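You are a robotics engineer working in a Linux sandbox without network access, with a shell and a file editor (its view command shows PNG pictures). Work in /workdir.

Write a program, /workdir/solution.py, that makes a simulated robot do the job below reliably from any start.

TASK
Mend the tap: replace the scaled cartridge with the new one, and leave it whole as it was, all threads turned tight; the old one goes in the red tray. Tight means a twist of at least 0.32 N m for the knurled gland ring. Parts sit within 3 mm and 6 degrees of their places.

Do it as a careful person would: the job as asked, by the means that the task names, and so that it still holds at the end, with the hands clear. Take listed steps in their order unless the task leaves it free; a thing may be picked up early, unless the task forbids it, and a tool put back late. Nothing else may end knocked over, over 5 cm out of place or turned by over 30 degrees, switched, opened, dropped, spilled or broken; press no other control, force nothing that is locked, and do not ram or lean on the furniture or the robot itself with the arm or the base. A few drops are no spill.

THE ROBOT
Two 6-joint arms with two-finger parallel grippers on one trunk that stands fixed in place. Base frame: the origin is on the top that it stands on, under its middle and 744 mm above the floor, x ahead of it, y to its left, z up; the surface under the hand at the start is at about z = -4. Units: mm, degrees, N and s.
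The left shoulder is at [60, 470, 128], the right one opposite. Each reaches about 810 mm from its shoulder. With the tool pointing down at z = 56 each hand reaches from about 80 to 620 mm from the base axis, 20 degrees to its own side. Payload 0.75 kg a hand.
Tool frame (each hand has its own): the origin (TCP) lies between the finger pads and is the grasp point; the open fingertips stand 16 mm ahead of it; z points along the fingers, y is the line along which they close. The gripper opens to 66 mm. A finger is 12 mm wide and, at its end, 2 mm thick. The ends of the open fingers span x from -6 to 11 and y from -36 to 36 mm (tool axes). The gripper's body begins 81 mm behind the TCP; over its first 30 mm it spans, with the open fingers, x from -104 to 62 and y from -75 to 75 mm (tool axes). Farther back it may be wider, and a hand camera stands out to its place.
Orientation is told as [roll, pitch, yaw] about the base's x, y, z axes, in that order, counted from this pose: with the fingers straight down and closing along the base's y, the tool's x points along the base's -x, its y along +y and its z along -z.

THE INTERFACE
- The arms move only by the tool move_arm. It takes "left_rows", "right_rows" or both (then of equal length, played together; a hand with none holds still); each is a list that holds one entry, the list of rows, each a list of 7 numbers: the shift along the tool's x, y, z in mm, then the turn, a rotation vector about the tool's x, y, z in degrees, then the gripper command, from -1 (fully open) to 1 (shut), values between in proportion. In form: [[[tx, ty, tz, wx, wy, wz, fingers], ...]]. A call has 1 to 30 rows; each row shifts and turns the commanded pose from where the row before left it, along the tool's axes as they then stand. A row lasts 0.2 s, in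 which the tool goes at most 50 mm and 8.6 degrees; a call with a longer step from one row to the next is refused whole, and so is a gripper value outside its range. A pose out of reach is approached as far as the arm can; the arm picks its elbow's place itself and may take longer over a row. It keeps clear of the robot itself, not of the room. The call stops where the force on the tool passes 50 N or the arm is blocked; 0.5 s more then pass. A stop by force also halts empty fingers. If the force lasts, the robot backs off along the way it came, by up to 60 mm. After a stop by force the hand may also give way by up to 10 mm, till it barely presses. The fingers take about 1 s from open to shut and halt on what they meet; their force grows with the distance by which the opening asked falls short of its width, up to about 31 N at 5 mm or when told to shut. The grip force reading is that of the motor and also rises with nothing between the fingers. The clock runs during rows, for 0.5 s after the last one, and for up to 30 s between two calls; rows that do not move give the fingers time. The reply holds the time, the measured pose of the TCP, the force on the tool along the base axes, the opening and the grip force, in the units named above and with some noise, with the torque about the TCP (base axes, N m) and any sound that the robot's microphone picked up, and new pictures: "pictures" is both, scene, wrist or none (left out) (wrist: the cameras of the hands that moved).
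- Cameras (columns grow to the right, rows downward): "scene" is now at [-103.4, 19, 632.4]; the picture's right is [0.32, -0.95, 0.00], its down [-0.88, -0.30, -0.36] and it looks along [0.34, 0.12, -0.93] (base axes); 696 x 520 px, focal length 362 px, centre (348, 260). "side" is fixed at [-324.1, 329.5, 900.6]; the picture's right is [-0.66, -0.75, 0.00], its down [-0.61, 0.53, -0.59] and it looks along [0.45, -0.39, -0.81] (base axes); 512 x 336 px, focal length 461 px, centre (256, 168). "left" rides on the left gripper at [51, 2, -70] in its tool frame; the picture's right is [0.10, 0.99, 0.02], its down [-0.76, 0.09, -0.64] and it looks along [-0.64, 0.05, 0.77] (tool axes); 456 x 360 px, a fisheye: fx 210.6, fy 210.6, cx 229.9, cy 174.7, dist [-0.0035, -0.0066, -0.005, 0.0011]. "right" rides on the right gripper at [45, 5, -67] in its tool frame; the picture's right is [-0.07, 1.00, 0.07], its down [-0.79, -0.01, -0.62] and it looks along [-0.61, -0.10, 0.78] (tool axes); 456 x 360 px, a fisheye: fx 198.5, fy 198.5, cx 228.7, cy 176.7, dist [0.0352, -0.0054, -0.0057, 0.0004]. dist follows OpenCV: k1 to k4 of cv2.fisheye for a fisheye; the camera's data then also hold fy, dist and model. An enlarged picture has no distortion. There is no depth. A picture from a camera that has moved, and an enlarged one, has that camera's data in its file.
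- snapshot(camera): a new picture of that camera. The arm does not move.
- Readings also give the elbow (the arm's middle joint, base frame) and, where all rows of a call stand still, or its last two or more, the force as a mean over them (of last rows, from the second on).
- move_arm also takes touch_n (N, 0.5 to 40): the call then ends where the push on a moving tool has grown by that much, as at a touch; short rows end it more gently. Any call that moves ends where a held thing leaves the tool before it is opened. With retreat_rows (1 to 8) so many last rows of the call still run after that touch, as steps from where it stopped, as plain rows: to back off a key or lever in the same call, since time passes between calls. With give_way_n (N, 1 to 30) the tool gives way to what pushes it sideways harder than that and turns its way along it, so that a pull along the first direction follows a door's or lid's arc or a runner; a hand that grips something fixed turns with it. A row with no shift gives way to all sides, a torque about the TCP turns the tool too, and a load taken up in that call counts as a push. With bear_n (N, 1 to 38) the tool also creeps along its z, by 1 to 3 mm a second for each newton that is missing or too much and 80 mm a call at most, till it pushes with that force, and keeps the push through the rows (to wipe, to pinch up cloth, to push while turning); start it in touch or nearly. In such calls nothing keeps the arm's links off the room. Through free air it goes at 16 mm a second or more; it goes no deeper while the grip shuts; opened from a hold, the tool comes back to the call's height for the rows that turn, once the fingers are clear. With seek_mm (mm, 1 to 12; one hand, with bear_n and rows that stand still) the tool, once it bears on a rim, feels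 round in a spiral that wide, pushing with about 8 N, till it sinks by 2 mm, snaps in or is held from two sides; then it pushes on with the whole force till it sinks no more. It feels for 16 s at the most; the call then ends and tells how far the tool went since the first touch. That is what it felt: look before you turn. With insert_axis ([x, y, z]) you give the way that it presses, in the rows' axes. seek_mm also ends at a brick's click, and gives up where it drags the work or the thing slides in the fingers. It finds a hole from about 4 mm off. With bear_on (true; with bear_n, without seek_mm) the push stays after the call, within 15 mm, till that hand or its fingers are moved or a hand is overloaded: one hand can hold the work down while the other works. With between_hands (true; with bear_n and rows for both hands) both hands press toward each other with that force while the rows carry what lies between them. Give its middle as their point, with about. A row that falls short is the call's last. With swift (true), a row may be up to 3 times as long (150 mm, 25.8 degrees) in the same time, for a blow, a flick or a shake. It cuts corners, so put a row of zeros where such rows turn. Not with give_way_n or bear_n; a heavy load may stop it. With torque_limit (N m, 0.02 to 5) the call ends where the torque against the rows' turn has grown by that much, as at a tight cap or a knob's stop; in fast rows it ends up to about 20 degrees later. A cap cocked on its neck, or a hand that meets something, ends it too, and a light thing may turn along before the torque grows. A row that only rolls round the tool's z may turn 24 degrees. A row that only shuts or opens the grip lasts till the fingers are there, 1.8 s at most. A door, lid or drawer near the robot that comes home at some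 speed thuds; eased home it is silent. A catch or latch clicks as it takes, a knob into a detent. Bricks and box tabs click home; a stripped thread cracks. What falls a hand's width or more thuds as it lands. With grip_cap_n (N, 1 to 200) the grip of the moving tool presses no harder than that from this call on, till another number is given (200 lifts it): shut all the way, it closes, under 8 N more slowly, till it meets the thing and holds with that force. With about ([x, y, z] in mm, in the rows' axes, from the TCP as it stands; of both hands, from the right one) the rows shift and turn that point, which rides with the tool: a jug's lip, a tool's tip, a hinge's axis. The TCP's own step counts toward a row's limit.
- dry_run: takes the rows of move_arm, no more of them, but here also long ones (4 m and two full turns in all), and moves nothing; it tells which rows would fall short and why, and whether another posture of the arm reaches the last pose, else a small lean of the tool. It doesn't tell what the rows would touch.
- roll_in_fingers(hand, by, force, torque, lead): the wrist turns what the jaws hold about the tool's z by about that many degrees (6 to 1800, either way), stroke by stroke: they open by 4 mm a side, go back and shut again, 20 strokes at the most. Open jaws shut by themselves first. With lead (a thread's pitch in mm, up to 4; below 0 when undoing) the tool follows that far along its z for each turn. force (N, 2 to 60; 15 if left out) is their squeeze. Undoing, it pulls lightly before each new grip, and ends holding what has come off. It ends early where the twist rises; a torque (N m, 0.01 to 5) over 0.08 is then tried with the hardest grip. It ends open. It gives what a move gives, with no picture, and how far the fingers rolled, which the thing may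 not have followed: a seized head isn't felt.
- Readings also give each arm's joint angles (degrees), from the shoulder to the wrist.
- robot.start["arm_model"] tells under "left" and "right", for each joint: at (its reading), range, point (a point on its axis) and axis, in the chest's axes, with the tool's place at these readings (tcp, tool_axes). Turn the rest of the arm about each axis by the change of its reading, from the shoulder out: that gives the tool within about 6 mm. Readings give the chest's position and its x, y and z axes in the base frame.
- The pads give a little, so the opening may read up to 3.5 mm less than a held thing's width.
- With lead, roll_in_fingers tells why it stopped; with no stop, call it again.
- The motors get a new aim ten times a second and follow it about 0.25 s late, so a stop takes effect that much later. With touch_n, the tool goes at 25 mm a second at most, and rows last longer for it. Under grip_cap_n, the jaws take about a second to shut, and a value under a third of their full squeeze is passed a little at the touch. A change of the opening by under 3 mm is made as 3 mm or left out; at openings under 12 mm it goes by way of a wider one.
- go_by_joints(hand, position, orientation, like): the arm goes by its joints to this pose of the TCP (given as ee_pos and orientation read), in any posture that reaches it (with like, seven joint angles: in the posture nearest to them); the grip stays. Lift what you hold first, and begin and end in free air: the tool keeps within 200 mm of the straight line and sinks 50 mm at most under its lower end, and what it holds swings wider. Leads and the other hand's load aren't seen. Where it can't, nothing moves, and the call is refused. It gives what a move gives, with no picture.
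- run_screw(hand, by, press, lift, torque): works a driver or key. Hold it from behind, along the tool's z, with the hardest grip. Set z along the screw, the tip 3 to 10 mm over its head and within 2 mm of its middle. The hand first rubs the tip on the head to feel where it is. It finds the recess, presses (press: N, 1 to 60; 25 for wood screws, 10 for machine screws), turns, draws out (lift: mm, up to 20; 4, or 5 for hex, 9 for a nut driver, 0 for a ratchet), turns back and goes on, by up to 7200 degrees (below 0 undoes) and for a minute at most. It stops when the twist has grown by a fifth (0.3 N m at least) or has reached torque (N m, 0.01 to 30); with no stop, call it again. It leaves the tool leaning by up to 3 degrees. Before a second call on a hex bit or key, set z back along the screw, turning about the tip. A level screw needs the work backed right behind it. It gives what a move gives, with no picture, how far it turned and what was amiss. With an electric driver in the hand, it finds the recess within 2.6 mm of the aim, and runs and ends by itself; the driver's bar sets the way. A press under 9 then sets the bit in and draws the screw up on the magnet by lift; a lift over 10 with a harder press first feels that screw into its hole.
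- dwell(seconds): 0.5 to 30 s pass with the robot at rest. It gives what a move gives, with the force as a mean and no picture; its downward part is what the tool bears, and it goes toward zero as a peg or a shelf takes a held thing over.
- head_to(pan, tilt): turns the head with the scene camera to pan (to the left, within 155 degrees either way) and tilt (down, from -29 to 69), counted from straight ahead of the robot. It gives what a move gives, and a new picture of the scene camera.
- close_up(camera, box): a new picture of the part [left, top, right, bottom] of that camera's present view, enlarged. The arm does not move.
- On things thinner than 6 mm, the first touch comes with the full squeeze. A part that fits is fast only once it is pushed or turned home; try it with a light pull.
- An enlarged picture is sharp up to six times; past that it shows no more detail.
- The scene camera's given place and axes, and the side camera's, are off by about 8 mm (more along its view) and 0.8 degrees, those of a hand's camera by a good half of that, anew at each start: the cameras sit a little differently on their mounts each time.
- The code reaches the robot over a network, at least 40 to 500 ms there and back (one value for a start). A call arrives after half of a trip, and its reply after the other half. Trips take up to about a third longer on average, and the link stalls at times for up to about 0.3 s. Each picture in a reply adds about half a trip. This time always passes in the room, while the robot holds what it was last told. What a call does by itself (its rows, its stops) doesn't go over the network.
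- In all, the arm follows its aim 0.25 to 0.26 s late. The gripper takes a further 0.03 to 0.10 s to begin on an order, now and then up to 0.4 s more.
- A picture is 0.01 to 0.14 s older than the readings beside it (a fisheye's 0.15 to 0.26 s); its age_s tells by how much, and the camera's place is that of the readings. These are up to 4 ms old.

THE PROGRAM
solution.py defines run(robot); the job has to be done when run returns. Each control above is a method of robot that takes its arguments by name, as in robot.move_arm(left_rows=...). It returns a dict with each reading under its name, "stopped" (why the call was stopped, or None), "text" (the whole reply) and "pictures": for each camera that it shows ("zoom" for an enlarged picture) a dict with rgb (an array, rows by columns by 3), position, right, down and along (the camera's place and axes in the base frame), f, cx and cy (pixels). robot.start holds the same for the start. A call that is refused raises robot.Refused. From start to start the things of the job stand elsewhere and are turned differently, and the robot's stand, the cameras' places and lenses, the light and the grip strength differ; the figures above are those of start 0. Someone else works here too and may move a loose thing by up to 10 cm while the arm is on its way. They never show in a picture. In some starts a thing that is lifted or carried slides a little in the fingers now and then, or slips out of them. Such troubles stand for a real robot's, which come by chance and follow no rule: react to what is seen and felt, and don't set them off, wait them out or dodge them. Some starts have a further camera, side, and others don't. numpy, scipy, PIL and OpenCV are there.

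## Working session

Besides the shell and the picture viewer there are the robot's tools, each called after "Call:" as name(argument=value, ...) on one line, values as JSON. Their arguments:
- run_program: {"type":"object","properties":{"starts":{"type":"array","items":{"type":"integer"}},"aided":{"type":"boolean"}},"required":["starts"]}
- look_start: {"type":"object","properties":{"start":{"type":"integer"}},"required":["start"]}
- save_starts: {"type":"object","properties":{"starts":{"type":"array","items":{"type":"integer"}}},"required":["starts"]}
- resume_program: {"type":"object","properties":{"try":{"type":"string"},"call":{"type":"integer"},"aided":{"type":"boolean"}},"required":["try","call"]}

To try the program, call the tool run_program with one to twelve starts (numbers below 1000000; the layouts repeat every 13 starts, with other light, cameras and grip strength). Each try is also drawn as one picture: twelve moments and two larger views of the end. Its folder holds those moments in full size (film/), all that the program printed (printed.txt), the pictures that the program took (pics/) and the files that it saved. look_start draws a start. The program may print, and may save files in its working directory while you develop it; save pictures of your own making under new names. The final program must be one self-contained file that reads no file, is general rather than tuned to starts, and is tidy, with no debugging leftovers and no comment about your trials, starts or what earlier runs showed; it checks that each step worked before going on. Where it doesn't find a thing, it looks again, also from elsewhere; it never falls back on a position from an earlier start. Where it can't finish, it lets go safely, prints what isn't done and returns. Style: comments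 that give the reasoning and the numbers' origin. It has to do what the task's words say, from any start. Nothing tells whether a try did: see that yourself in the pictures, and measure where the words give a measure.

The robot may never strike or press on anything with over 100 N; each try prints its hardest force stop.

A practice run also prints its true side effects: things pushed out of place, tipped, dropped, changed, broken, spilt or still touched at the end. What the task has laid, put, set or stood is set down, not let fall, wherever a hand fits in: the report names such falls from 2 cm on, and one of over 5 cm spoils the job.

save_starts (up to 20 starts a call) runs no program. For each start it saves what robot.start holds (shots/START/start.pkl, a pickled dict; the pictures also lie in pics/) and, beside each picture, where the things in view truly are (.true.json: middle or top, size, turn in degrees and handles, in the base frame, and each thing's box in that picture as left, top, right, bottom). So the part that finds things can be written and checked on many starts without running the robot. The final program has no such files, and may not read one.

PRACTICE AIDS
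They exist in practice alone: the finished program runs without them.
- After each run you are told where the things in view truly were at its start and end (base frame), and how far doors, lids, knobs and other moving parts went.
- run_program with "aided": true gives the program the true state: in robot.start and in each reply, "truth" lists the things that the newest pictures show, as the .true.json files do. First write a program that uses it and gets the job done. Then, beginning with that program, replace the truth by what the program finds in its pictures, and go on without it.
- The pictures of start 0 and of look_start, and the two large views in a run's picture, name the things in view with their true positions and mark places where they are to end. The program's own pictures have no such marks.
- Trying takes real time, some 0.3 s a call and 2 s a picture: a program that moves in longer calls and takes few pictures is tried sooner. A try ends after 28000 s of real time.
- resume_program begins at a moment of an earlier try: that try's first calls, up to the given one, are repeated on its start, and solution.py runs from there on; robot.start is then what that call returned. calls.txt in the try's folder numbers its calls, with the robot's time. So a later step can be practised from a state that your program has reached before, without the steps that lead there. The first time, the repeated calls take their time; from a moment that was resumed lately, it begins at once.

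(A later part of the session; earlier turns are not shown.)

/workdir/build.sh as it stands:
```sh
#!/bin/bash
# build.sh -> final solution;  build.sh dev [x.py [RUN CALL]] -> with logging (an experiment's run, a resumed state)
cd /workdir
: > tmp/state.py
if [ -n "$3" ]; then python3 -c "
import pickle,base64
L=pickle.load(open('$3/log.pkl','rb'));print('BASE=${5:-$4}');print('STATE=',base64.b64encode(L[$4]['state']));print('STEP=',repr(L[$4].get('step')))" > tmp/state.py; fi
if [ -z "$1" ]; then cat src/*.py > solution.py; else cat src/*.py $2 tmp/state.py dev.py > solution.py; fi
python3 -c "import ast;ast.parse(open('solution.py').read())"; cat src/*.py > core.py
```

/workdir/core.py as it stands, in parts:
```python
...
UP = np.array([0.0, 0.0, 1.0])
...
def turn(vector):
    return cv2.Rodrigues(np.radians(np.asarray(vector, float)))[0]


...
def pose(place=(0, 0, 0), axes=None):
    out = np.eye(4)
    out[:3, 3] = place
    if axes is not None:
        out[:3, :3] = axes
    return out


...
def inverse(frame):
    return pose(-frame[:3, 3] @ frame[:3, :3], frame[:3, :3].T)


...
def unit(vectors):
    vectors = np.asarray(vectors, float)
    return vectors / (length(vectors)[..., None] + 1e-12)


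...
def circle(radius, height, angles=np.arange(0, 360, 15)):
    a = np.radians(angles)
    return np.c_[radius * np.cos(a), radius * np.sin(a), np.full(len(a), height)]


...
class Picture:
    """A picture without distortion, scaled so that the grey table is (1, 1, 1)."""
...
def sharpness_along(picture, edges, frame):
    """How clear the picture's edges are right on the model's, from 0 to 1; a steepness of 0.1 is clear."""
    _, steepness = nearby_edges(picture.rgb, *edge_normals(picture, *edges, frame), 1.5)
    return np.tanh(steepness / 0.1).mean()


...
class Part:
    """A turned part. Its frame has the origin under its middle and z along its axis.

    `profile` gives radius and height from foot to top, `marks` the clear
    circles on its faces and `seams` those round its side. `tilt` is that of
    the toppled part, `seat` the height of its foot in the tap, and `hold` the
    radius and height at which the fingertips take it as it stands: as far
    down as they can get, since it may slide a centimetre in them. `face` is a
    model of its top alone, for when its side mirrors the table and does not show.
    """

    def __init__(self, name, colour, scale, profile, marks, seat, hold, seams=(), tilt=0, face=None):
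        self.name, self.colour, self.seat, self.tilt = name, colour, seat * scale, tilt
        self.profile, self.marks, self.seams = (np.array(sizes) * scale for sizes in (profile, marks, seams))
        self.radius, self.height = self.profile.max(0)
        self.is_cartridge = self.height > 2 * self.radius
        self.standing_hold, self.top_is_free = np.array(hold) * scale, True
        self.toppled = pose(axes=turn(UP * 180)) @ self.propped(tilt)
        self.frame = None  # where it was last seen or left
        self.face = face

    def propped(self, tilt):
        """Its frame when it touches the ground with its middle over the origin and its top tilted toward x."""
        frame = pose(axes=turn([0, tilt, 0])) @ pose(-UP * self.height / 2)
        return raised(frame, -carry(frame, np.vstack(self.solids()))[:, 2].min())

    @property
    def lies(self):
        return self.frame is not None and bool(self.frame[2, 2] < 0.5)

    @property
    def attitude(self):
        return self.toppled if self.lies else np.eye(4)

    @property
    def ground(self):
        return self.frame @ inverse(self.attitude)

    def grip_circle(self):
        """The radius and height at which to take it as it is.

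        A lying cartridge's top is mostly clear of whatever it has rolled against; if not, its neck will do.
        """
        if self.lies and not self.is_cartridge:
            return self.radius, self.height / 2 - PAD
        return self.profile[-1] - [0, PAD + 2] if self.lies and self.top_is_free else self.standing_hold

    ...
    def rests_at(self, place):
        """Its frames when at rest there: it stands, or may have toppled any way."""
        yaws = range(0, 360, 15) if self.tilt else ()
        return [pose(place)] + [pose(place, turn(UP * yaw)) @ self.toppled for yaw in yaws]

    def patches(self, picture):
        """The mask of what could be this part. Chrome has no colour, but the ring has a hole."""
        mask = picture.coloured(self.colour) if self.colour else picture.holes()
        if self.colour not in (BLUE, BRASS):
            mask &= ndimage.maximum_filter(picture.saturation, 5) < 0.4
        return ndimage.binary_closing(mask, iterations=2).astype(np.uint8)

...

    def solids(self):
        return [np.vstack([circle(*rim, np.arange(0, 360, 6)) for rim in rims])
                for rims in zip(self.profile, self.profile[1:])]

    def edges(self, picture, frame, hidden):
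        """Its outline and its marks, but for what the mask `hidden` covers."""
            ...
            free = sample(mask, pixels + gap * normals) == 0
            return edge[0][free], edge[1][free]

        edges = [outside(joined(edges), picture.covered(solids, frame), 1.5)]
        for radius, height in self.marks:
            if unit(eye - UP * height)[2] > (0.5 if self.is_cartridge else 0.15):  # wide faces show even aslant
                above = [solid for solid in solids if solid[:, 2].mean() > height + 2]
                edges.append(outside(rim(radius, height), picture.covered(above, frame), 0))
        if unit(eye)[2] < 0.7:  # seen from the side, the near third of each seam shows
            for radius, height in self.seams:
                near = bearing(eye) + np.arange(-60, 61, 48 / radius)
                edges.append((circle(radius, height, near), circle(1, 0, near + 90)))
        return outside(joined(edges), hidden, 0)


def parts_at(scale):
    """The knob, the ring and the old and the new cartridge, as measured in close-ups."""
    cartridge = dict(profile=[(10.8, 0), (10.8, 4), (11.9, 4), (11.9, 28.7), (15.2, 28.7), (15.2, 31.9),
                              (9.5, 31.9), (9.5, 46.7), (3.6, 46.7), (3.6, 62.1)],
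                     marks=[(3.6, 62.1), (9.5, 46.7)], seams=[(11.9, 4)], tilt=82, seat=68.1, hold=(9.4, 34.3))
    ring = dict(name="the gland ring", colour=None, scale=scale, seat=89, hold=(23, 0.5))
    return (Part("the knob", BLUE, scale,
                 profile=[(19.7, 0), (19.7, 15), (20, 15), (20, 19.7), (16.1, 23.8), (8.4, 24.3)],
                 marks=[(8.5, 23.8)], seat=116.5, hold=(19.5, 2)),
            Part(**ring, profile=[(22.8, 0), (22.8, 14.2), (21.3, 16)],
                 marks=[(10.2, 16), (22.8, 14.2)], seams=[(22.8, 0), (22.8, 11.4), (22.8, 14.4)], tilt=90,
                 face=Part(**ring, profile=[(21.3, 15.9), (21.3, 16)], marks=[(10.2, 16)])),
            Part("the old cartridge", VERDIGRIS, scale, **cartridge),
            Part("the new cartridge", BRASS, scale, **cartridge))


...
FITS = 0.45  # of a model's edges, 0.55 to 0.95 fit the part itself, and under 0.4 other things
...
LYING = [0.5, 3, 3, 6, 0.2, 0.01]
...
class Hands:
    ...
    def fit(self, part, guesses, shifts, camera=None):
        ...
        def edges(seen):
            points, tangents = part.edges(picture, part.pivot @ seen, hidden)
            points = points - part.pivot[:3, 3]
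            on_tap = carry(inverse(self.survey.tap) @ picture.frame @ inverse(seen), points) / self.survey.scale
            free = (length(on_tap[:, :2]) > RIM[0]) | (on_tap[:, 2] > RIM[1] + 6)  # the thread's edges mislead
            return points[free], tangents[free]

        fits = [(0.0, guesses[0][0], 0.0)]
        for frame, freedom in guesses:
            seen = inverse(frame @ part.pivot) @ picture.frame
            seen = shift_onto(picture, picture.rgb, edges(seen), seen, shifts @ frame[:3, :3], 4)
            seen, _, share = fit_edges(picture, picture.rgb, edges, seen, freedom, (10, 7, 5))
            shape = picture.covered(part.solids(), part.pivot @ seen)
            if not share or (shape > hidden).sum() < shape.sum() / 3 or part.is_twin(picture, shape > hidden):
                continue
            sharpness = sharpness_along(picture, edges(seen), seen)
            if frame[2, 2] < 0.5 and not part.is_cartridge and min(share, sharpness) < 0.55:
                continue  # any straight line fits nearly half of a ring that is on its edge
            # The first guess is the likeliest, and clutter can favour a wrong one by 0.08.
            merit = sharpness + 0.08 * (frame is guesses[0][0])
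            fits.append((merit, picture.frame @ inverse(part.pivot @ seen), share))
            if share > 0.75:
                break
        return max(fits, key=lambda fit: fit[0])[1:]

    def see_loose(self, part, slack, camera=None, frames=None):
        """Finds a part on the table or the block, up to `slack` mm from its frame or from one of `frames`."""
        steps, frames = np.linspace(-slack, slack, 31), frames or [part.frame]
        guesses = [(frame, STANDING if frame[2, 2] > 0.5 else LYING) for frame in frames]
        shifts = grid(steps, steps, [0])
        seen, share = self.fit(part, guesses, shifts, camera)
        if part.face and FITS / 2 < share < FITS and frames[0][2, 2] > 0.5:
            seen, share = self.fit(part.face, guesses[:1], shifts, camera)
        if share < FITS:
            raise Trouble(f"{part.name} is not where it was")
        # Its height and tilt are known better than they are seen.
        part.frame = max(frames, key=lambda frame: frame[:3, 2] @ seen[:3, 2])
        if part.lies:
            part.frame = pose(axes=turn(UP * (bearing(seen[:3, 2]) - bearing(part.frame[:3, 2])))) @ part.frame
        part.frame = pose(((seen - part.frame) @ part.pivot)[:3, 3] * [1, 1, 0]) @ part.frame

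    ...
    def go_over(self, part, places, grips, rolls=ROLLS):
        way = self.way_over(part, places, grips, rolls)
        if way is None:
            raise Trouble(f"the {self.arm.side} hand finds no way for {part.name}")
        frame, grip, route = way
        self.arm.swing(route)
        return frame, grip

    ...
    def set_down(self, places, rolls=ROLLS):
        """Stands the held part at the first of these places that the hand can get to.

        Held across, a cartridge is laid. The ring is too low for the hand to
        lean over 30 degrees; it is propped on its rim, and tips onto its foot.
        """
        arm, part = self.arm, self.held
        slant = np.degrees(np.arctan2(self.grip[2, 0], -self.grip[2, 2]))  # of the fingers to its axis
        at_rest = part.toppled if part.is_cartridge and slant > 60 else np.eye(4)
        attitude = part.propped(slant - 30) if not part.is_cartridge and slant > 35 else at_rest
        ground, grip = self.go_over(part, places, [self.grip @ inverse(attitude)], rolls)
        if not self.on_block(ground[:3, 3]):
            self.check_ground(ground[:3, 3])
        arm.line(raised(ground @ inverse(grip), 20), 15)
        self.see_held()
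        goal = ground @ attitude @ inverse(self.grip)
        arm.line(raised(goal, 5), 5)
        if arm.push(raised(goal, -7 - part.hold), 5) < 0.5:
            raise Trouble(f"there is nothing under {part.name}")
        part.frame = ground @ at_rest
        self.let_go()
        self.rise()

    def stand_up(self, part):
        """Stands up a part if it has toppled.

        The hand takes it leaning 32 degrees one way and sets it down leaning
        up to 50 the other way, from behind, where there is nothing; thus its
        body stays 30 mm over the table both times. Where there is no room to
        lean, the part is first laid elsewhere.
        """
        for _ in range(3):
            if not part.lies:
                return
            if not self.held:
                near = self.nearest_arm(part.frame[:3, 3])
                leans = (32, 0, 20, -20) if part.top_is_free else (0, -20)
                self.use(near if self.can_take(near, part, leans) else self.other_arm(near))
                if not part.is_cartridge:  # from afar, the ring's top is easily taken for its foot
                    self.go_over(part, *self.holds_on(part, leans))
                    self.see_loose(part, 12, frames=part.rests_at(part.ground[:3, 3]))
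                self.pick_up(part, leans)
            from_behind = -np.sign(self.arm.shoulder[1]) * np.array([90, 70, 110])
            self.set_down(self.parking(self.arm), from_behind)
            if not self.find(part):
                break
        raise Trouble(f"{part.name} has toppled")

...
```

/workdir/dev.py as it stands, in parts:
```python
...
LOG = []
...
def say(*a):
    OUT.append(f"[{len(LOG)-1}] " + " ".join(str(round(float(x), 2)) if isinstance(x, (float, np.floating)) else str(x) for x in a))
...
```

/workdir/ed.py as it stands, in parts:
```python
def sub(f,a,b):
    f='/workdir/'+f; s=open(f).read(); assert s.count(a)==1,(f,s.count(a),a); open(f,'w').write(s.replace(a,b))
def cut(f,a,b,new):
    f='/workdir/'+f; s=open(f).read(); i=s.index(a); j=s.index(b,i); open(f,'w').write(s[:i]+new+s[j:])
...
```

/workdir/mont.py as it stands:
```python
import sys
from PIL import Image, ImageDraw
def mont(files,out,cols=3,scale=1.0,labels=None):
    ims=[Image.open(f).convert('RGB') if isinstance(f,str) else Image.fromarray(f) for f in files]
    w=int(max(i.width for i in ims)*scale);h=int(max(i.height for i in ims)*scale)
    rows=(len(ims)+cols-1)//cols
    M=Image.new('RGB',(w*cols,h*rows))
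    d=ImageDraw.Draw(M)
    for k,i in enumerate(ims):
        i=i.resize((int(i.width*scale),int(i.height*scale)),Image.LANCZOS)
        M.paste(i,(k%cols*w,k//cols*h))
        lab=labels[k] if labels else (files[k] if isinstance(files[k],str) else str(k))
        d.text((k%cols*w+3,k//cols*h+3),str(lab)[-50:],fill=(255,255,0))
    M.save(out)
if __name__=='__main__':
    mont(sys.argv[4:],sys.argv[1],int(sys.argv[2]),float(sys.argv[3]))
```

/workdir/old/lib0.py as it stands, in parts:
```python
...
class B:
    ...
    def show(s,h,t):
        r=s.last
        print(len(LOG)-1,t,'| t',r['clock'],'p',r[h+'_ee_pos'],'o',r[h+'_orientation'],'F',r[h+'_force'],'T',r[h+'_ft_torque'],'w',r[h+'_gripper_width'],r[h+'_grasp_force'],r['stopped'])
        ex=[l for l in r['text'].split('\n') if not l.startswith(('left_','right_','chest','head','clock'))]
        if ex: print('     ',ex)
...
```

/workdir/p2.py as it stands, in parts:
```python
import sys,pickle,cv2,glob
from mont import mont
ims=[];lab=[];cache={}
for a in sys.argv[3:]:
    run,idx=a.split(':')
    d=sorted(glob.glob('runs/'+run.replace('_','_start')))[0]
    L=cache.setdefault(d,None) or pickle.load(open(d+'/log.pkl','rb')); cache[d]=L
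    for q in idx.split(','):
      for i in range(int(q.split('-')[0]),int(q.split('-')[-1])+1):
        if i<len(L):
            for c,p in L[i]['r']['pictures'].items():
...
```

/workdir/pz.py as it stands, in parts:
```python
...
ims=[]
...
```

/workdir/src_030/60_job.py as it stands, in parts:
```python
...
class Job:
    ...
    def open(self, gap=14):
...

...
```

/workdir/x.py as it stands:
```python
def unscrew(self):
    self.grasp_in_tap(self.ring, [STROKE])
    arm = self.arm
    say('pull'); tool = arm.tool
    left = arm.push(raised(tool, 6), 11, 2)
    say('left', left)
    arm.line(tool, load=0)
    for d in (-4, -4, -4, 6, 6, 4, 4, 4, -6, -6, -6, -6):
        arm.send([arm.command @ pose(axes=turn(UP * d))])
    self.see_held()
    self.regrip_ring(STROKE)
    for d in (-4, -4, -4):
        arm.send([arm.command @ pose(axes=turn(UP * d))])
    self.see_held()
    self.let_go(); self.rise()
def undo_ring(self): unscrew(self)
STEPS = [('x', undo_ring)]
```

View /workdir/runs/080_start521177/film.png

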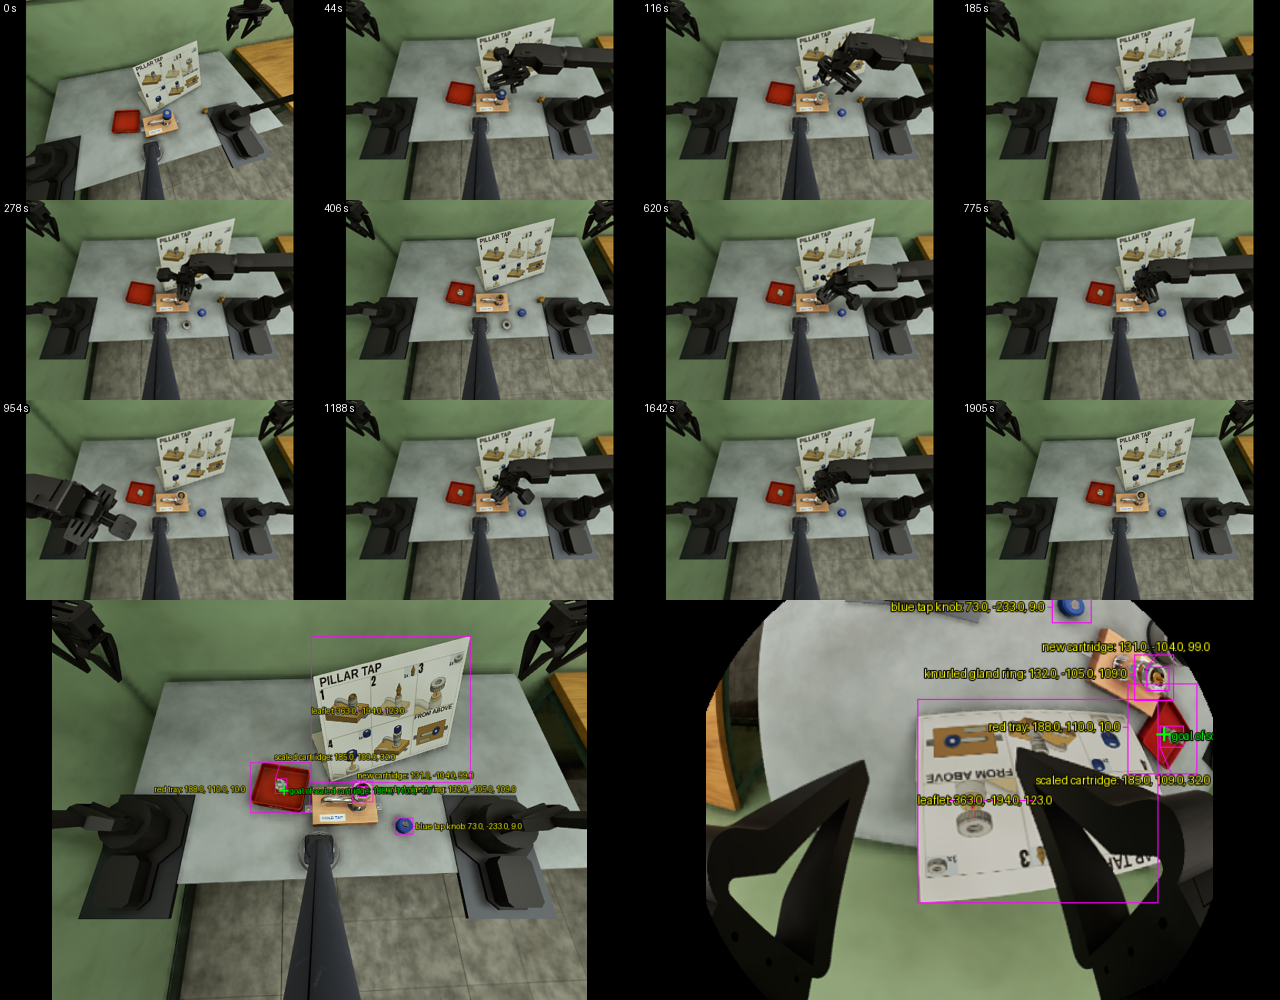

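```bash
cd /workdir && python3 pz.py 5 0.72 080_521177 392 500
```

```text
(no output)
```

View /workdir/tmp/a.png

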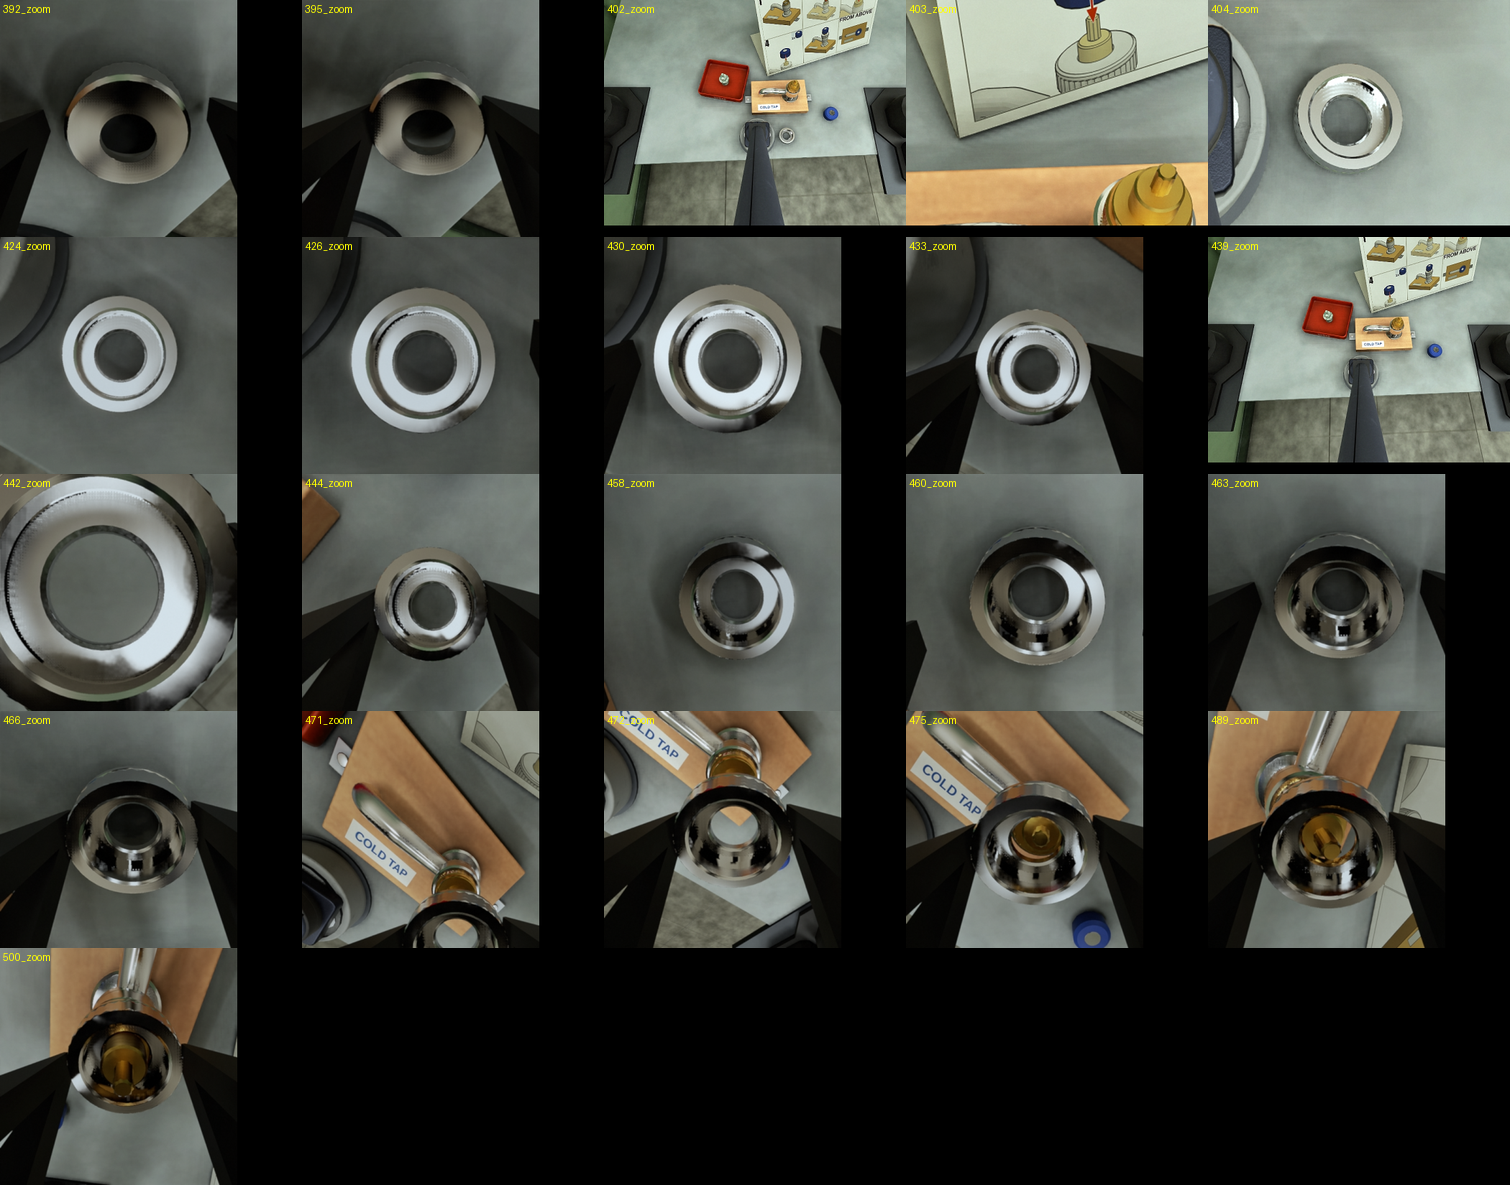

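```bash
cd /workdir && cat dev.py; echo ------; cat x17.py; echo ------; cat x18.py; echo ------; cat x19.py; echo -----; cat x20.py; echo ------; cat refit.py; echo ------; cat st.py; echo -----; cat ed.py; echo ----; cat show.sh; sed -n 355,385p runs/080_start521177/calls.txt | tr '\n' ';'; ls -d runs/07[2-8]* | tr '\n' ' '
```

```text
# ---- DEV ONLY
import pickle, time, traceback, io, zlib, base64
LOG = []
OUT = []
SV = []
JOB = []
BASE = globals().get('BASE', 0)
np.set_printoptions(precision=2, suppress=True, linewidth=200)
def say(*a):
    OUT.append(f"[{len(LOG)-1}] " + " ".join(str(round(float(x), 2)) if isinstance(x, (float, np.floating)) else str(x) for x in a))
def truth():
    for e in LOG[::-1]:
        if e['r'].get('truth'):
            return {t['name']: t for t in e['r']['truth'][::-1]}
    return {}
def saytruth():
    if truth(): say('TRUTH', *[f"{n.split()[0]}:{t.get('centre') or t.get('top')} y{t['yaw']:.0f} t{t.get('tilt')}".replace('.0','') for n, t in truth().items() if n not in ('leaflet','red tray')])
class P(pickle.Pickler):
    def persistent_id(s, o):
        if isinstance(o, Spy): return 'robot'
        if isinstance(o, np.ndarray) and o.size > 50000: return ('a', o.shape)
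        if isinstance(o, type) and globals().get(o.__name__) is o and o.__module__ == Spy.__module__: return ('c', o.__name__)
def freeze():
    b = io.BytesIO(); P(b).dump(JOB[0] if JOB else SV[0]); return zlib.compress(b.getvalue())
def thaw(robot):
    class U(pickle.Unpickler):
        def persistent_load(s, p):
            return robot if p == 'robot' else np.zeros(p[1], np.uint8) if p[0] == 'a' else globals()[p[1]]
    o = U(io.BytesIO(zlib.decompress(base64.b64decode(STATE)))).load()
    if isinstance(o, Survey): SV.append(o)
    else: JOB.append(o); SV.append(o.survey)
    return o
def mark(name=''):
    if SV: LOG[-1]['state'] = freeze()
    if name: say('=====', name); LOG[-1]['step'] = name
class Spy:
    def __init__(s, robot):
        s._r = robot; s.start = robot.start; s.Refused = robot.Refused
        LOG.extend([dict(n='none', k={}, r={'pictures': {}})] * BASE)
        LOG.append(dict(n='start', k={}, r=robot.start))
    def __getattr__(s, n):
        def f(**k):
            try: r = getattr(s._r, n)(**k)
            except s.Refused as e:
                say('REFUSED', n, e); raise
            LOG.append(dict(n=n, k=k, r=r))
            return r
        return f
_note = Arm.note
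def note(s, reply):
    _note(s, reply)
    T = s.tool; e = Rotation.from_matrix(T[:3, :3] @ FINGERS_DOWN).as_euler('xyz', degrees=True)
    ex = [l for l in reply['text'].split('\n') if not l.startswith(('left_', 'right_', 'chest', 'head', 'clock', 'left joints', 'right joints', 'stops so far'))]
    say('   ', s.side[0], 't', reply['clock'], T[:3, 3].round(1), e.round(1), 'F', s.force, 'Tz', s.torque[2], 'w', s.width, reply[s.side + '_grasp_force'], *ex)
Arm.note = note
_send = Arm.send
def send(s, *a, **k):
    o = _send(s, *a, **k)
    if not JOB: mark()
    return o
Arm.send = send
_pinit = Picture.__init__
def pinit(s, data, frame):
    _pinit(s, data, frame); s.index = len(LOG) - 1
    if LOG:
        LOG[-1]['frame'] = frame
        if SV: LOG[-1].update(tap=SV[0].tap, scale=SV[0].scale, tools={k: a.tool for k, a in SV[0].arms.items()}, widths={k: a.width for k, a in SV[0].arms.items()}, told={k: a.told_mount for k, a in SV[0].arms.items()})
Picture.__init__ = pinit
_sinit = Survey.__init__
def sinit(s, *a):
    _sinit(s, *a); SV.append(s)
Survey.__init__ = sinit
_fe = fit_edges
def fit_edges(picture, image, edges_from, frame, *a, **k):
    o = _fe(picture, image, edges_from, frame, *a, **k)
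    d = o[0] @ inverse(frame); who = traceback.extract_stack()[-2].name
    at = [0, 0, 100] if who == 'sight_tap' else [0, 0, 0]
    if who.startswith('sight'): say('   fit', who, 'share', o[2], 'moved', carry(d, at) - at, turn_vector(d))
    LOG[picture.index].setdefault('draw', []).append((picture.pixels(edges_from(o[0])[0], o[0]), o[2]))
    return o
_jf = Hands.fit
def jfit(s, part, guesses, shifts, camera=None):
    frames = [g[0] for g in guesses]; spreads = None if guesses[0][1] in (STANDING, LYING) else guesses[0][1]
    o = _jf(s, part, guesses, shifts, camera); frame = max(frames, key=lambda f: f[:3, 2] @ o[0][:3, 2]) if not spreads else frames[0]
    d = inverse(frame) @ o[0]; key = {'the old cartridge': 'scaled', 'the new cartridge': 'new'}.get(part.name, part.name.split()[-1])
    t = [t for t in LOG[-1]['r'].get('truth') or [] if key in t['name']]
    say('   SEE', traceback.extract_stack()[-2].name[4:], key, 'share', o[1], 'moved', d[:3, 3], turn_vector(d)[:2], 'centre', carry(o[0], UP * part.height / 2).round(1), 'tilt %.1f' % np.degrees(np.arccos(min(1, o[0][2, 2]))), *[(t['centre'], t['tilt']) for t in t])
    LOG[-1]['see'] = (part.name, frame, o[0], o[1], list(spreads or STANDING), s.arm.side)
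    return o
Hands.fit = jfit
_fi = Hands.feel_in
def fi(s, *a):
    n = len(LOG)
    try: _fi(s, *a)
    finally: say('FEEL', s.held.name, s.height(), len(LOG) - n)
Hands.feel_in = fi
_succeeds = succeeds
def succeeds(robot, job, step):
    names = [s.__name__ for _, s in STEPS] + ['withdraw']
    if names.index(step.__name__) < names.index(globals().get('STEP') or names[0]): return True
    def wrapped_step(job):
        mark(step.__name__)
        try: step(job)
        except Trouble as e:
            say('TROUBLE', e, [f.name for f in traceback.extract_tb(e.__traceback__)][1:5]); print(len(LOG) - 1, step.__name__, end=' '); raise
        finally: saytruth()
    return _succeeds(robot, job, wrapped_step)
_jinit = Hands.__init__
def jinit(s, robot):
    if 'STATE' in globals():
        s.__dict__.update(thaw(robot).__dict__); JOB.clear()
        if hasattr(s, 'knob'):
            for k, p in zip(('knob', 'ring', 'old', 'new'), parts_at(s.survey.scale)):
                o = getattr(s, k); p.frame = o.frame; setattr(s, k, p)
                if s.held is o: s.held = p
        s.parts = (s.knob, s.ring, s.old, s.new) if hasattr(s, 'knob') else ()
        for a in s.arms.values(): a.__dict__.setdefault('last_sound', '')
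        s.__dict__.setdefault('snags', []); s.__dict__.setdefault('tray', None)
        if 'patch' in globals(): patch(s, robot)
    else: _jinit(s, robot)
    JOB.append(s)
Hands.__init__ = jinit
TRIES = globals().get('DEVTRIES', 6)
_run = run
def run(robot):
    t0 = time.process_time()
    try: _run(Spy(robot))
    except Exception:
        say(traceback.format_exc()); print(traceback.format_exc().strip().split('\n')[-1][-150:], [l for l in OUT if '=====' in l][-1:])
    finally:
        if SV: say('survey', SV[0].tap[:3, 3], SV[0].scale * 100, *np.split(SV[0].unknowns, [5, 11, 17, 23, 29])[1:])
        say('cpu', time.process_time() - t0)
        open('out.txt', 'w').write('\n'.join(OUT) + '\n'); pickle.dump(LOG, open('log.pkl', 'wb'))
------

DEVTRIES = 8
def patch(s, robot):
    global STEP
    STEP = 'bin_old'
    for a in s.arms.values():
        a.note(robot.start)
    for a in s.arms.values():
        a.grip = float(np.clip(1 - 2 * a.width / OPENING, -1, 1))
        a.by_joints(a.read, a.motors)
    s.held = None
    s.old.frame = None
    say('knob', s.knob.frame[:3, 3], 'ring', s.ring.frame[:3, 3])
------

DEVTRIES = 8
def patch(s, robot):
    global STEP
    STEP = 'screw_ring'
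    for a in s.arms.values():
        a.note(robot.start)
    for a in s.arms.values():
        a.grip = float(np.clip(1 - 2 * a.width / OPENING, -1, 1))
        a.by_joints(a.read, a.motors)
    s.held = None
    say('knob', s.knob.frame[:3, 3], 'ring', s.ring.frame[:3, 3])
------
DEVTRIES = 8
-----

def run(robot):
    job = Job(robot)
    job.look_round()
    arm = job.arms['right']; job.use(arm); job.rise()
    arm.go_to(tool_down([-10, -180, 300], 115))
    for z in (300, 200):
        arm.by_joints(tool_down([-40, -130, z], 100, -60), arm.motors)
        say(arm.motors)
        job.survey.close_up('right', grid([-250, 100], [0], [0, 450]))
------
from tune import *
import sys,glob
KEY={'the old cartridge':'scaled','the new cartridge':'new','the knob':'knob','the gland ring':'ring'}
def collect(runs):
    D=[]
    for d in runs:
        L=log(d);n=int(d.split('start')[1])
        t0=[t for t in L[0]['r']['truth'] if 'foot_top_z' in t and ('tray' in t['name'] or 'new' in t['name'])][0]['foot_top_z'][0]
        tt=np.array([*truetap(n%13)[:2],t0])
        for i,e in enumerate(L):
            if 'see' in e and e['see'][3]>0.3:
                name,f0,f1,sh,sp,side=e['see'][:6];cam=e['k']['camera']
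                pic=Picture(e['r']['pictures']['zoom'],e['frame'])
                hid=np.zeros(pic.value.shape,np.uint8)
                if cam!='scene': hid=cv2.dilate(pic.covered([carry(e['tools'][cam],s) for s in finger_solids(e['widths'][cam])]),np.ones((13,13),np.uint8))
                t=tr(L,i,KEY[name])
                D.append(dict(tool=e['tools'][side],tap=e['tap'],l=f'{n}:{i}',name=name,pic=pic,hid=hid,f0=f0,f1=f1,sh=sh,sp=sp,scale=e['scale'],cam=cam,true=np.array(t['centre'])+e['tap'][:3,3]-tt,tilt=t['tilt'],neartap=length(f1[:2,3]-e['tap'][:2,3])<25,kind='scene' if cam=='scene' else 'stand' if sp[2]<1 else 'held'))
    return D
def refit(d,part):
    pic,hid=d['pic'],d['hid'];F=inverse(d['f0'])@pic.frame
    st=np.arange(-6,6.1,.5);s2=np.linspace(-12,12,31)
    F=shift_onto(pic,pic.rgb,part.edges(pic,F,hid),F,grid(st,[0],st) if d['kind']=='held' else grid(s2,s2,[0]),4)
    F,_,sh=fit_edges(pic,pic.rgb,lambda f:part.edges(pic,f,hid),F,d['sp'],(10,7,5))
    return pic.frame@inverse(F),sh,F
if __name__=='__main__':
    D=collect(sorted(glob.glob('runs/030_*')));R={}
    for d in D:
        part=[p for p in parts_at(d['scale']) if p.name==d['name']][0]
        Q,sh,F=refit(d,part);d['F']=F;d['part']=part;d['sh2']=sh
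        toward=unit((d['pic'].frame[:3,3]-Q[:3,3])*[1,1,0])
        er=carry(Q,UP*part.height/2)-d['true']
        R.setdefault((KEY[d['name']],d['kind'],d['neartap']),[]).append([d['sh'],sh,er@toward,er[2],np.degrees(Q[:3,2]@toward)])
    for k,v in sorted(R.items()):
        v=np.array(v);print(*k,len(v),'min',v.min(0)[:2],'mean',v.mean(0),'sd',v.std(0)[2:])
    W=sorted(D,key=lambda d:d['sh2'])[:8]
    mont([draw(d['pic'],d['pic'].pixels(d['part'].edges(d['pic'],d['F'],d['hid'])[0],d['F'])) for d in W],'tmp/a.png',4,.75,[d['l']+' %.2f'%d['sh2'] for d in W])
------
import pickle,io,zlib,numpy as np,core
from core import *
np.set_printoptions(precision=2,suppress=True,linewidth=200)
def thaw(b):
    class U(pickle.Unpickler):
        def persistent_load(s,p): return None if p=='robot' else np.zeros(p[1],np.uint8) if p[0]=='a' else getattr(core,p[1])
    return U(io.BytesIO(zlib.decompress(b))).load()
def log(run):
    import glob
    return pickle.load(open(sorted(glob.glob(f'/workdir/runs/{run}*/log.pkl'))[0] if '/' not in run else run+'/log.pkl','rb'))
-----
def sub(f,a,b):
    f='/workdir/'+f; s=open(f).read(); assert s.count(a)==1,(f,s.count(a),a); open(f,'w').write(s.replace(a,b))
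def cut(f,a,b,new):
    f='/workdir/'+f; s=open(f).read(); i=s.index(a); j=s.index(b,i); open(f,'w').write(s[:i]+new+s[j:])
H,J,A,S,P,T,PIC='src/60_hands.py','src/70_job.py','src/40_arm.py','src/50_survey.py','src/35_parts.py','src/30_tapfit.py','src/20_picture.py'
----
#!/bin/bash
# show.sh RUN FROM TO : compact log lines between two call numbers
awk -F'[][]' -v a=$2 -v b=$3 '$2>=a && $2<=b' runs/$1*/out.txt | tr -s ' ' | sed 's/\[ /[/g; s/ t [0-9.]* / /' | cut -c1-${4:-170}
355 520.3 s dry_run;356 525.7 s move_arm;357 525.9 s close_up;358 526.1 s close_up;359 527.6 s close_up;360 529.2 s dry_run;361 529.4 s dry_run;362 529.5 s dry_run;363 529.8 s dry_run;364 529.9 s dry_run;365 530.1 s dry_run;366 530.2 s dry_run;367 532.3 s move_arm;368 532.6 s dry_run;369 532.8 s dry_run;370 532.9 s dry_run;371 533.1 s dry_run;372 533.3 s dry_run;373 533.4 s dry_run;374 533.6 s dry_run;375 540.3 s move_arm;376 542.3 s move_arm;377 544.6 s move_arm;378 544.7 s close_up;379 546.5 s move_arm;380 546.7 s close_up;381 548.5 s move_arm;382 550.0 s move_arm;383 551.0 s move_arm;384 551.1 s close_up;385 553.2 s move_arm;runs/072_start2001 runs/072_start2002 runs/072_start2003 runs/072_start2004 runs/072_start2005 runs/072_start2006 runs/072_start2007 runs/072_start2008 runs/072_start2009 runs/072_start2010 runs/072_start2011 runs/072_start2012 runs/073_start2009 runs/074_start2009 runs/075_start2009 runs/076_start2011 runs/077_start2011 runs/078_start2014 runs/078_start2015 runs/078_start2016 runs/078_start2017 runs/078_start2018 runs/078_start2019 runs/078_start2020 runs/078_start2021 runs/078_start2022 runs/078_start2023 runs/078_start2024 runs/078_start2026 
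```

```bash
cd /workdir && ./build.sh dev x19.py && cat > mouth.py <<'E'
import glob,pickle,sys,numpy as np
from core import *
np.set_printoptions(precision=2,suppress=True,linewidth=200)
R={}
for d in sorted(sum([glob.glob(f'runs/{r}_*') for r in sys.argv[1:]],[])):
    L=pickle.load(open(d+'/log.pkl','rb'))
    for i,e in enumerate(L):
        if 'see' in e and e['see'][3]>FITS and 'ring' in e['see'][0]:
            name,f0,f1,sh,sp,side=e['see'][:6];cam=e['k']['camera']
            pic=Picture(e['r']['pictures']['zoom'],e['frame']);s=e['scale']
            a=np.arange(0,360,4)
            v=[sharpness_along(pic,(circle(r*s,16*s,a),circle(1,0,a+90)),inverse(f1)@pic.frame) for r in (16.5,17,17.5,18,18.5)]
            R.setdefault(('scene' if cam=='scene' else 'hand',str(sp)),[]).append((max(v),d[5:]+':%d'%i))
for k,v in R.items():
    v.sort();print(k,len(v),np.percentile([x[0] for x in v],[0,50,90,100]),[x[1] for x in v[-3:]])
E
python3 mouth.py 072 078
```

```text
('hand', '[0.1, 0.1, 1, 0.1, 0.1, 0.01]') 24 [0.11 0.16 0.2  0.23] ['072_start2005:82', '078_start2022:75', '072_start2011:81']
('hand', '[0.3, 0.2, 1, 0.01, 0.01, 0.01]') 379 [0.11 0.24 0.31 0.47] ['078_start2022:362', '072_start2005:350', '072_start2005:425']
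('scene', '[3, 3, 0.5, 0.2, 0.2, 0.01]') 33 [0.03 0.07 0.09 0.1 ] ['078_start2022:348', '078_start2023:317', '078_start2016:621']
('hand', '[3, 3, 0.5, 0.2, 0.2, 0.01]') 80 [0.04 0.18 0.25 0.95] ['078_start2024:330', '078_start2022:359', '072_start2011:492']
```

Call:
run_program(starts=[521177], aided=true)

```text
start 521177: the program ran to its end; ended at 738 s after 483 calls; force stops 0; side effects: none; picture: runs/081_start521177/film.png
truly, at the start (base frame, mm): new cartridge middle [145.0, -345.0, 28.0], turned -105.0 degrees; knurled gland ring middle [130.0, -104.0, 96.0], turned -88.0 degrees; blue tap knob middle [130.0, -104.0, 129.0], turned -88.0 degrees; scaled cartridge middle [130.0, -104.0, 99.0], turned -88.0 degrees; red tray top [188.0, 110.0, -1.0], turned -100.0 degrees; leaflet middle [363.0, -194.0, 123.0], turned -70.0 degrees
truly, at the end (base frame, mm): new cartridge middle [131.0, -104.0, 99.0], turned -82.0 degrees; knurled gland ring middle [130.0, -104.0, 96.0], turned 23.0 degrees; blue tap knob middle [130.0, -104.0, 129.0], turned -80.0 degrees; scaled cartridge middle [185.0, 109.0, 32.0], turned 87.0 degrees; red tray top [188.0, 110.0, -1.0], turned -100.0 degrees; leaflet middle [363.0, -194.0, 123.0], turned -70.0 degrees; red tray middle [188.0, 110.0, 10.0], turned -100.0 degrees
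The tap is mended.
```

```bash
cd /workdir && python3 - <<'E'
from ed import *
sub(P,'''    model of its top alone, for when its side mirrors the table and does not show.
''','''    model of its top alone, for when its side mirrors the table and does not show.
    `mouth` is the radius of the opening in its foot, if it can rest upside down.
''')
sub(P,'seams=(), tilt=0, face=None):','seams=(), tilt=90, mouth=0, face=None):')
sub(P,'self.name, self.colour, self.seat, self.tilt = name, colour, seat * scale, tilt','self.name, self.colour, self.seat, self.mouth = name, colour, seat * scale, mouth * scale')
sub(P,'self.toppled = pose(axes=turn(UP * 180)) @ self.propped(tilt)','self.toppled, self.upturned = pose(axes=turn(UP * 180)) @ self.propped(tilt), self.propped(180)')
sub(P,'''    @property
    def lies(self):
        return self.frame is not None and bool(self.frame[2, 2] < 0.5)
''','''    @property
    def stands(self):
        return self.frame is None or bool(self.frame[2, 2] > 0.5)

    @property
    def lies(self):
        return not self.stands and bool(self.frame[2, 2] > -0.5)
''')
sub(P,'return self.toppled if self.lies else np.eye(4)','return np.eye(4) if self.stands else self.toppled if self.lies else self.upturned')
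sub(P,'if self.lies and not self.is_cartridge:','if not (self.stands or self.is_cartridge):')
cut(P,'        """Its frames when at rest there','    def patches','''        """Its frames when at rest there: it stands, or may have turned over or toppled any way."""
        ends = [pose(place), pose(place) @ self.upturned] if self.mouth else [pose(place)]
        return ends + [pose(place, turn(UP * yaw)) @ self.toppled for yaw in range(0, 360, 15)]

''')
sub(P,'''    def solids(self):
''','''    def is_reversed(self, picture, frame):
        """Whether the other end is in view: a mouth's rim has a sharpness of 0.8, that circle on a top under 0.5."""
        facing, angles = unit(frame[:3, 3])[2], np.arange(0, 360, 4)
        rim = circle(self.mouth, self.height * (facing > 0), angles), circle(1, 0, angles + 90)
        return self.mouth and abs(facing) > 0.5 and (sharpness_along(picture, rim, frame) > 0.6) == (facing > 0)

    def solids(self):
''')
sub(P,'''        if unit(eye)[2] < 0.7:''','''        if self.mouth and unit(eye)[2] < -0.15:
            edges.append(rim(self.mouth, 0))
        if abs(unit(eye)[2]) < 0.7:''')
sub(P,'seat=89, hold=(23, 0.5))','seat=89, hold=(23, 0.5), mouth=17.7)')
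sub(P,'(22.8, 14.4)], tilt=90,','(22.8, 14.4)],')
sub(P,'hold=(19.5, 2)),','hold=(19.5, 2), mouth=4),')
sub(H,'''            sharpness = sharpness_along(picture, edges(seen), seen)
            if frame[2, 2] < 0.5 and''','''            if part.is_reversed(picture, part.pivot @ seen):
                continue
            sharpness = sharpness_along(picture, edges(seen), seen)
            if abs(frame[2, 2]) < 0.5 and''')
sub(H,'STANDING if frame[2, 2] > 0.5 else LYING','STANDING if abs(frame[2, 2]) > 0.5 else LYING')
sub(H,'''        Held across, a cartridge is laid. The ring is too low for the hand to
        lean over 30 degrees; it is propped on its rim, and tips onto its foot.
''','''        Held across, a cartridge is laid. Ring and knob are too low for the hand
        to lean over 30 degrees, or 50 when they are on edge; so they are propped
        on a rim and tip the rest of the way.
''')
cut(H,'        at_rest = part.toppled if part.is_cartridge','        ground, grip = self.go_over(part, places, [self.grip','''        attitude = at_rest = part.toppled if part.is_cartridge and slant > 60 else np.eye(4)
        if part.mouth and abs(slant) > 155:
            attitude = at_rest = part.upturned
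        elif part.mouth and slant > 120:
            attitude, at_rest = part.propped(slant - 50), part.propped(90)
        elif part.mouth and slant > 35:
            attitude = part.propped(slant - 30)
''')
sub(H,'''        """Stands up a part if it has toppled.
''','''        """Stands up a part if it has toppled; one that is upside down is first put on its edge.
''')
sub(H,'''        for _ in range(3):
            if not part.lies:
''','''        for _ in range(4):
            if part.stands:
''')
E
python3 - <<'E'
import pickle
L=pickle.load(open('/workdir/runs/081_start521177/log.pkl','rb'))
print([(i,e['step']) for i,e in enumerate(L) if 'step' in e])
E
cat >> dev.py <<'E'
_ir = Part.is_reversed
def ir(s, picture, frame):
    o = _ir(s, picture, frame)
    facing, angles = unit(frame[:3, 3])[2], np.arange(0, 360, 4)
    if s.mouth and abs(facing) > 0.5 and len(LOG[-1].setdefault('mouth', [])) < 2:
        v = sharpness_along(picture, (circle(s.mouth, s.height * (facing > 0), angles), circle(1, 0, angles + 90)), frame)
        LOG[-1]['mouth'].append((s.name, facing, v)); say('   mouth facing', facing, 'sharp', v, o)
    return o
Part.is_reversed = ir
E
python3 p2.py 2 1 072_2011:492 078_2022:362
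```

```text
[(0, 'look_round'), (27, 'pull_knob'), (71, 'undo_ring'), (167, 'bin_old'), (273, 'insert_new'), (326, 'screw_ring'), (416, 'push_knob'), (480, 'check_tray'), (483, 'withdraw')]
```

View /workdir/tmp/a.png

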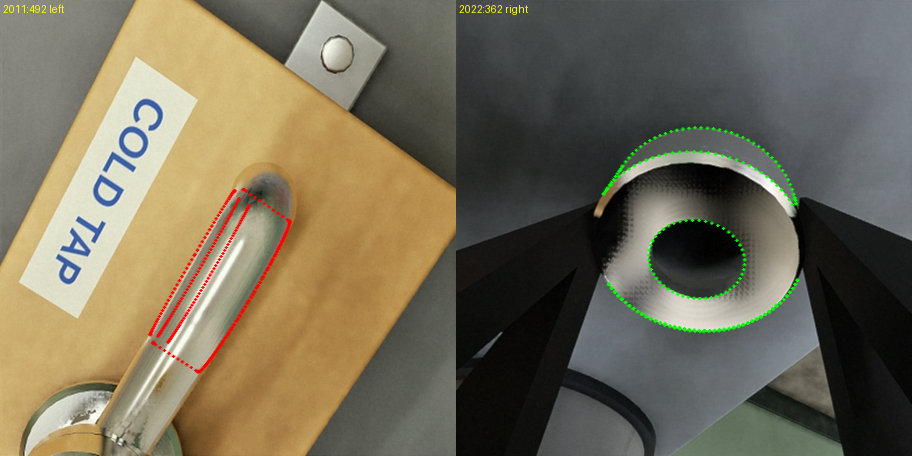

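```bash
cd /workdir && ./build.sh dev x18.py runs/081_start521177 326 356
```

```text
(no output)
```

Call:
resume_program(try="080_start521177", call=356, aided=true)

```text
start 521177: the program ran to its end; ended at 933 s after 254 calls; force stops 0; side effects: none; picture: runs/082_start521177/film.png
truly, at the start (base frame, mm): new cartridge middle [145.0, -345.0, 28.0], turned -105.0 degrees; knurled gland ring middle [130.0, -104.0, 96.0], turned -88.0 degrees; blue tap knob middle [130.0, -104.0, 129.0], turned -88.0 degrees; scaled cartridge middle [130.0, -104.0, 99.0], turned -88.0 degrees; red tray top [188.0, 110.0, -1.0], turned -100.0 degrees; leaflet middle [363.0, -194.0, 123.0], turned -70.0 degrees
truly, at the end (base frame, mm): new cartridge middle [131.0, -105.0, 99.0], turned -81.0 degrees; knurled gland ring middle [130.0, -104.0, 96.0], turned -59.0 degrees; blue tap knob middle [130.0, -104.0, 129.0], turned -90.0 degrees; scaled cartridge middle [185.0, 109.0, 32.0], turned 84.0 degrees; red tray top [188.0, 110.0, -1.0], turned -100.0 degrees; leaflet middle [363.0, -194.0, 123.0], turned -70.0 degrees; red tray middle [188.0, 110.0, 10.0], turned -100.0 degrees
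The tap is mended.
```

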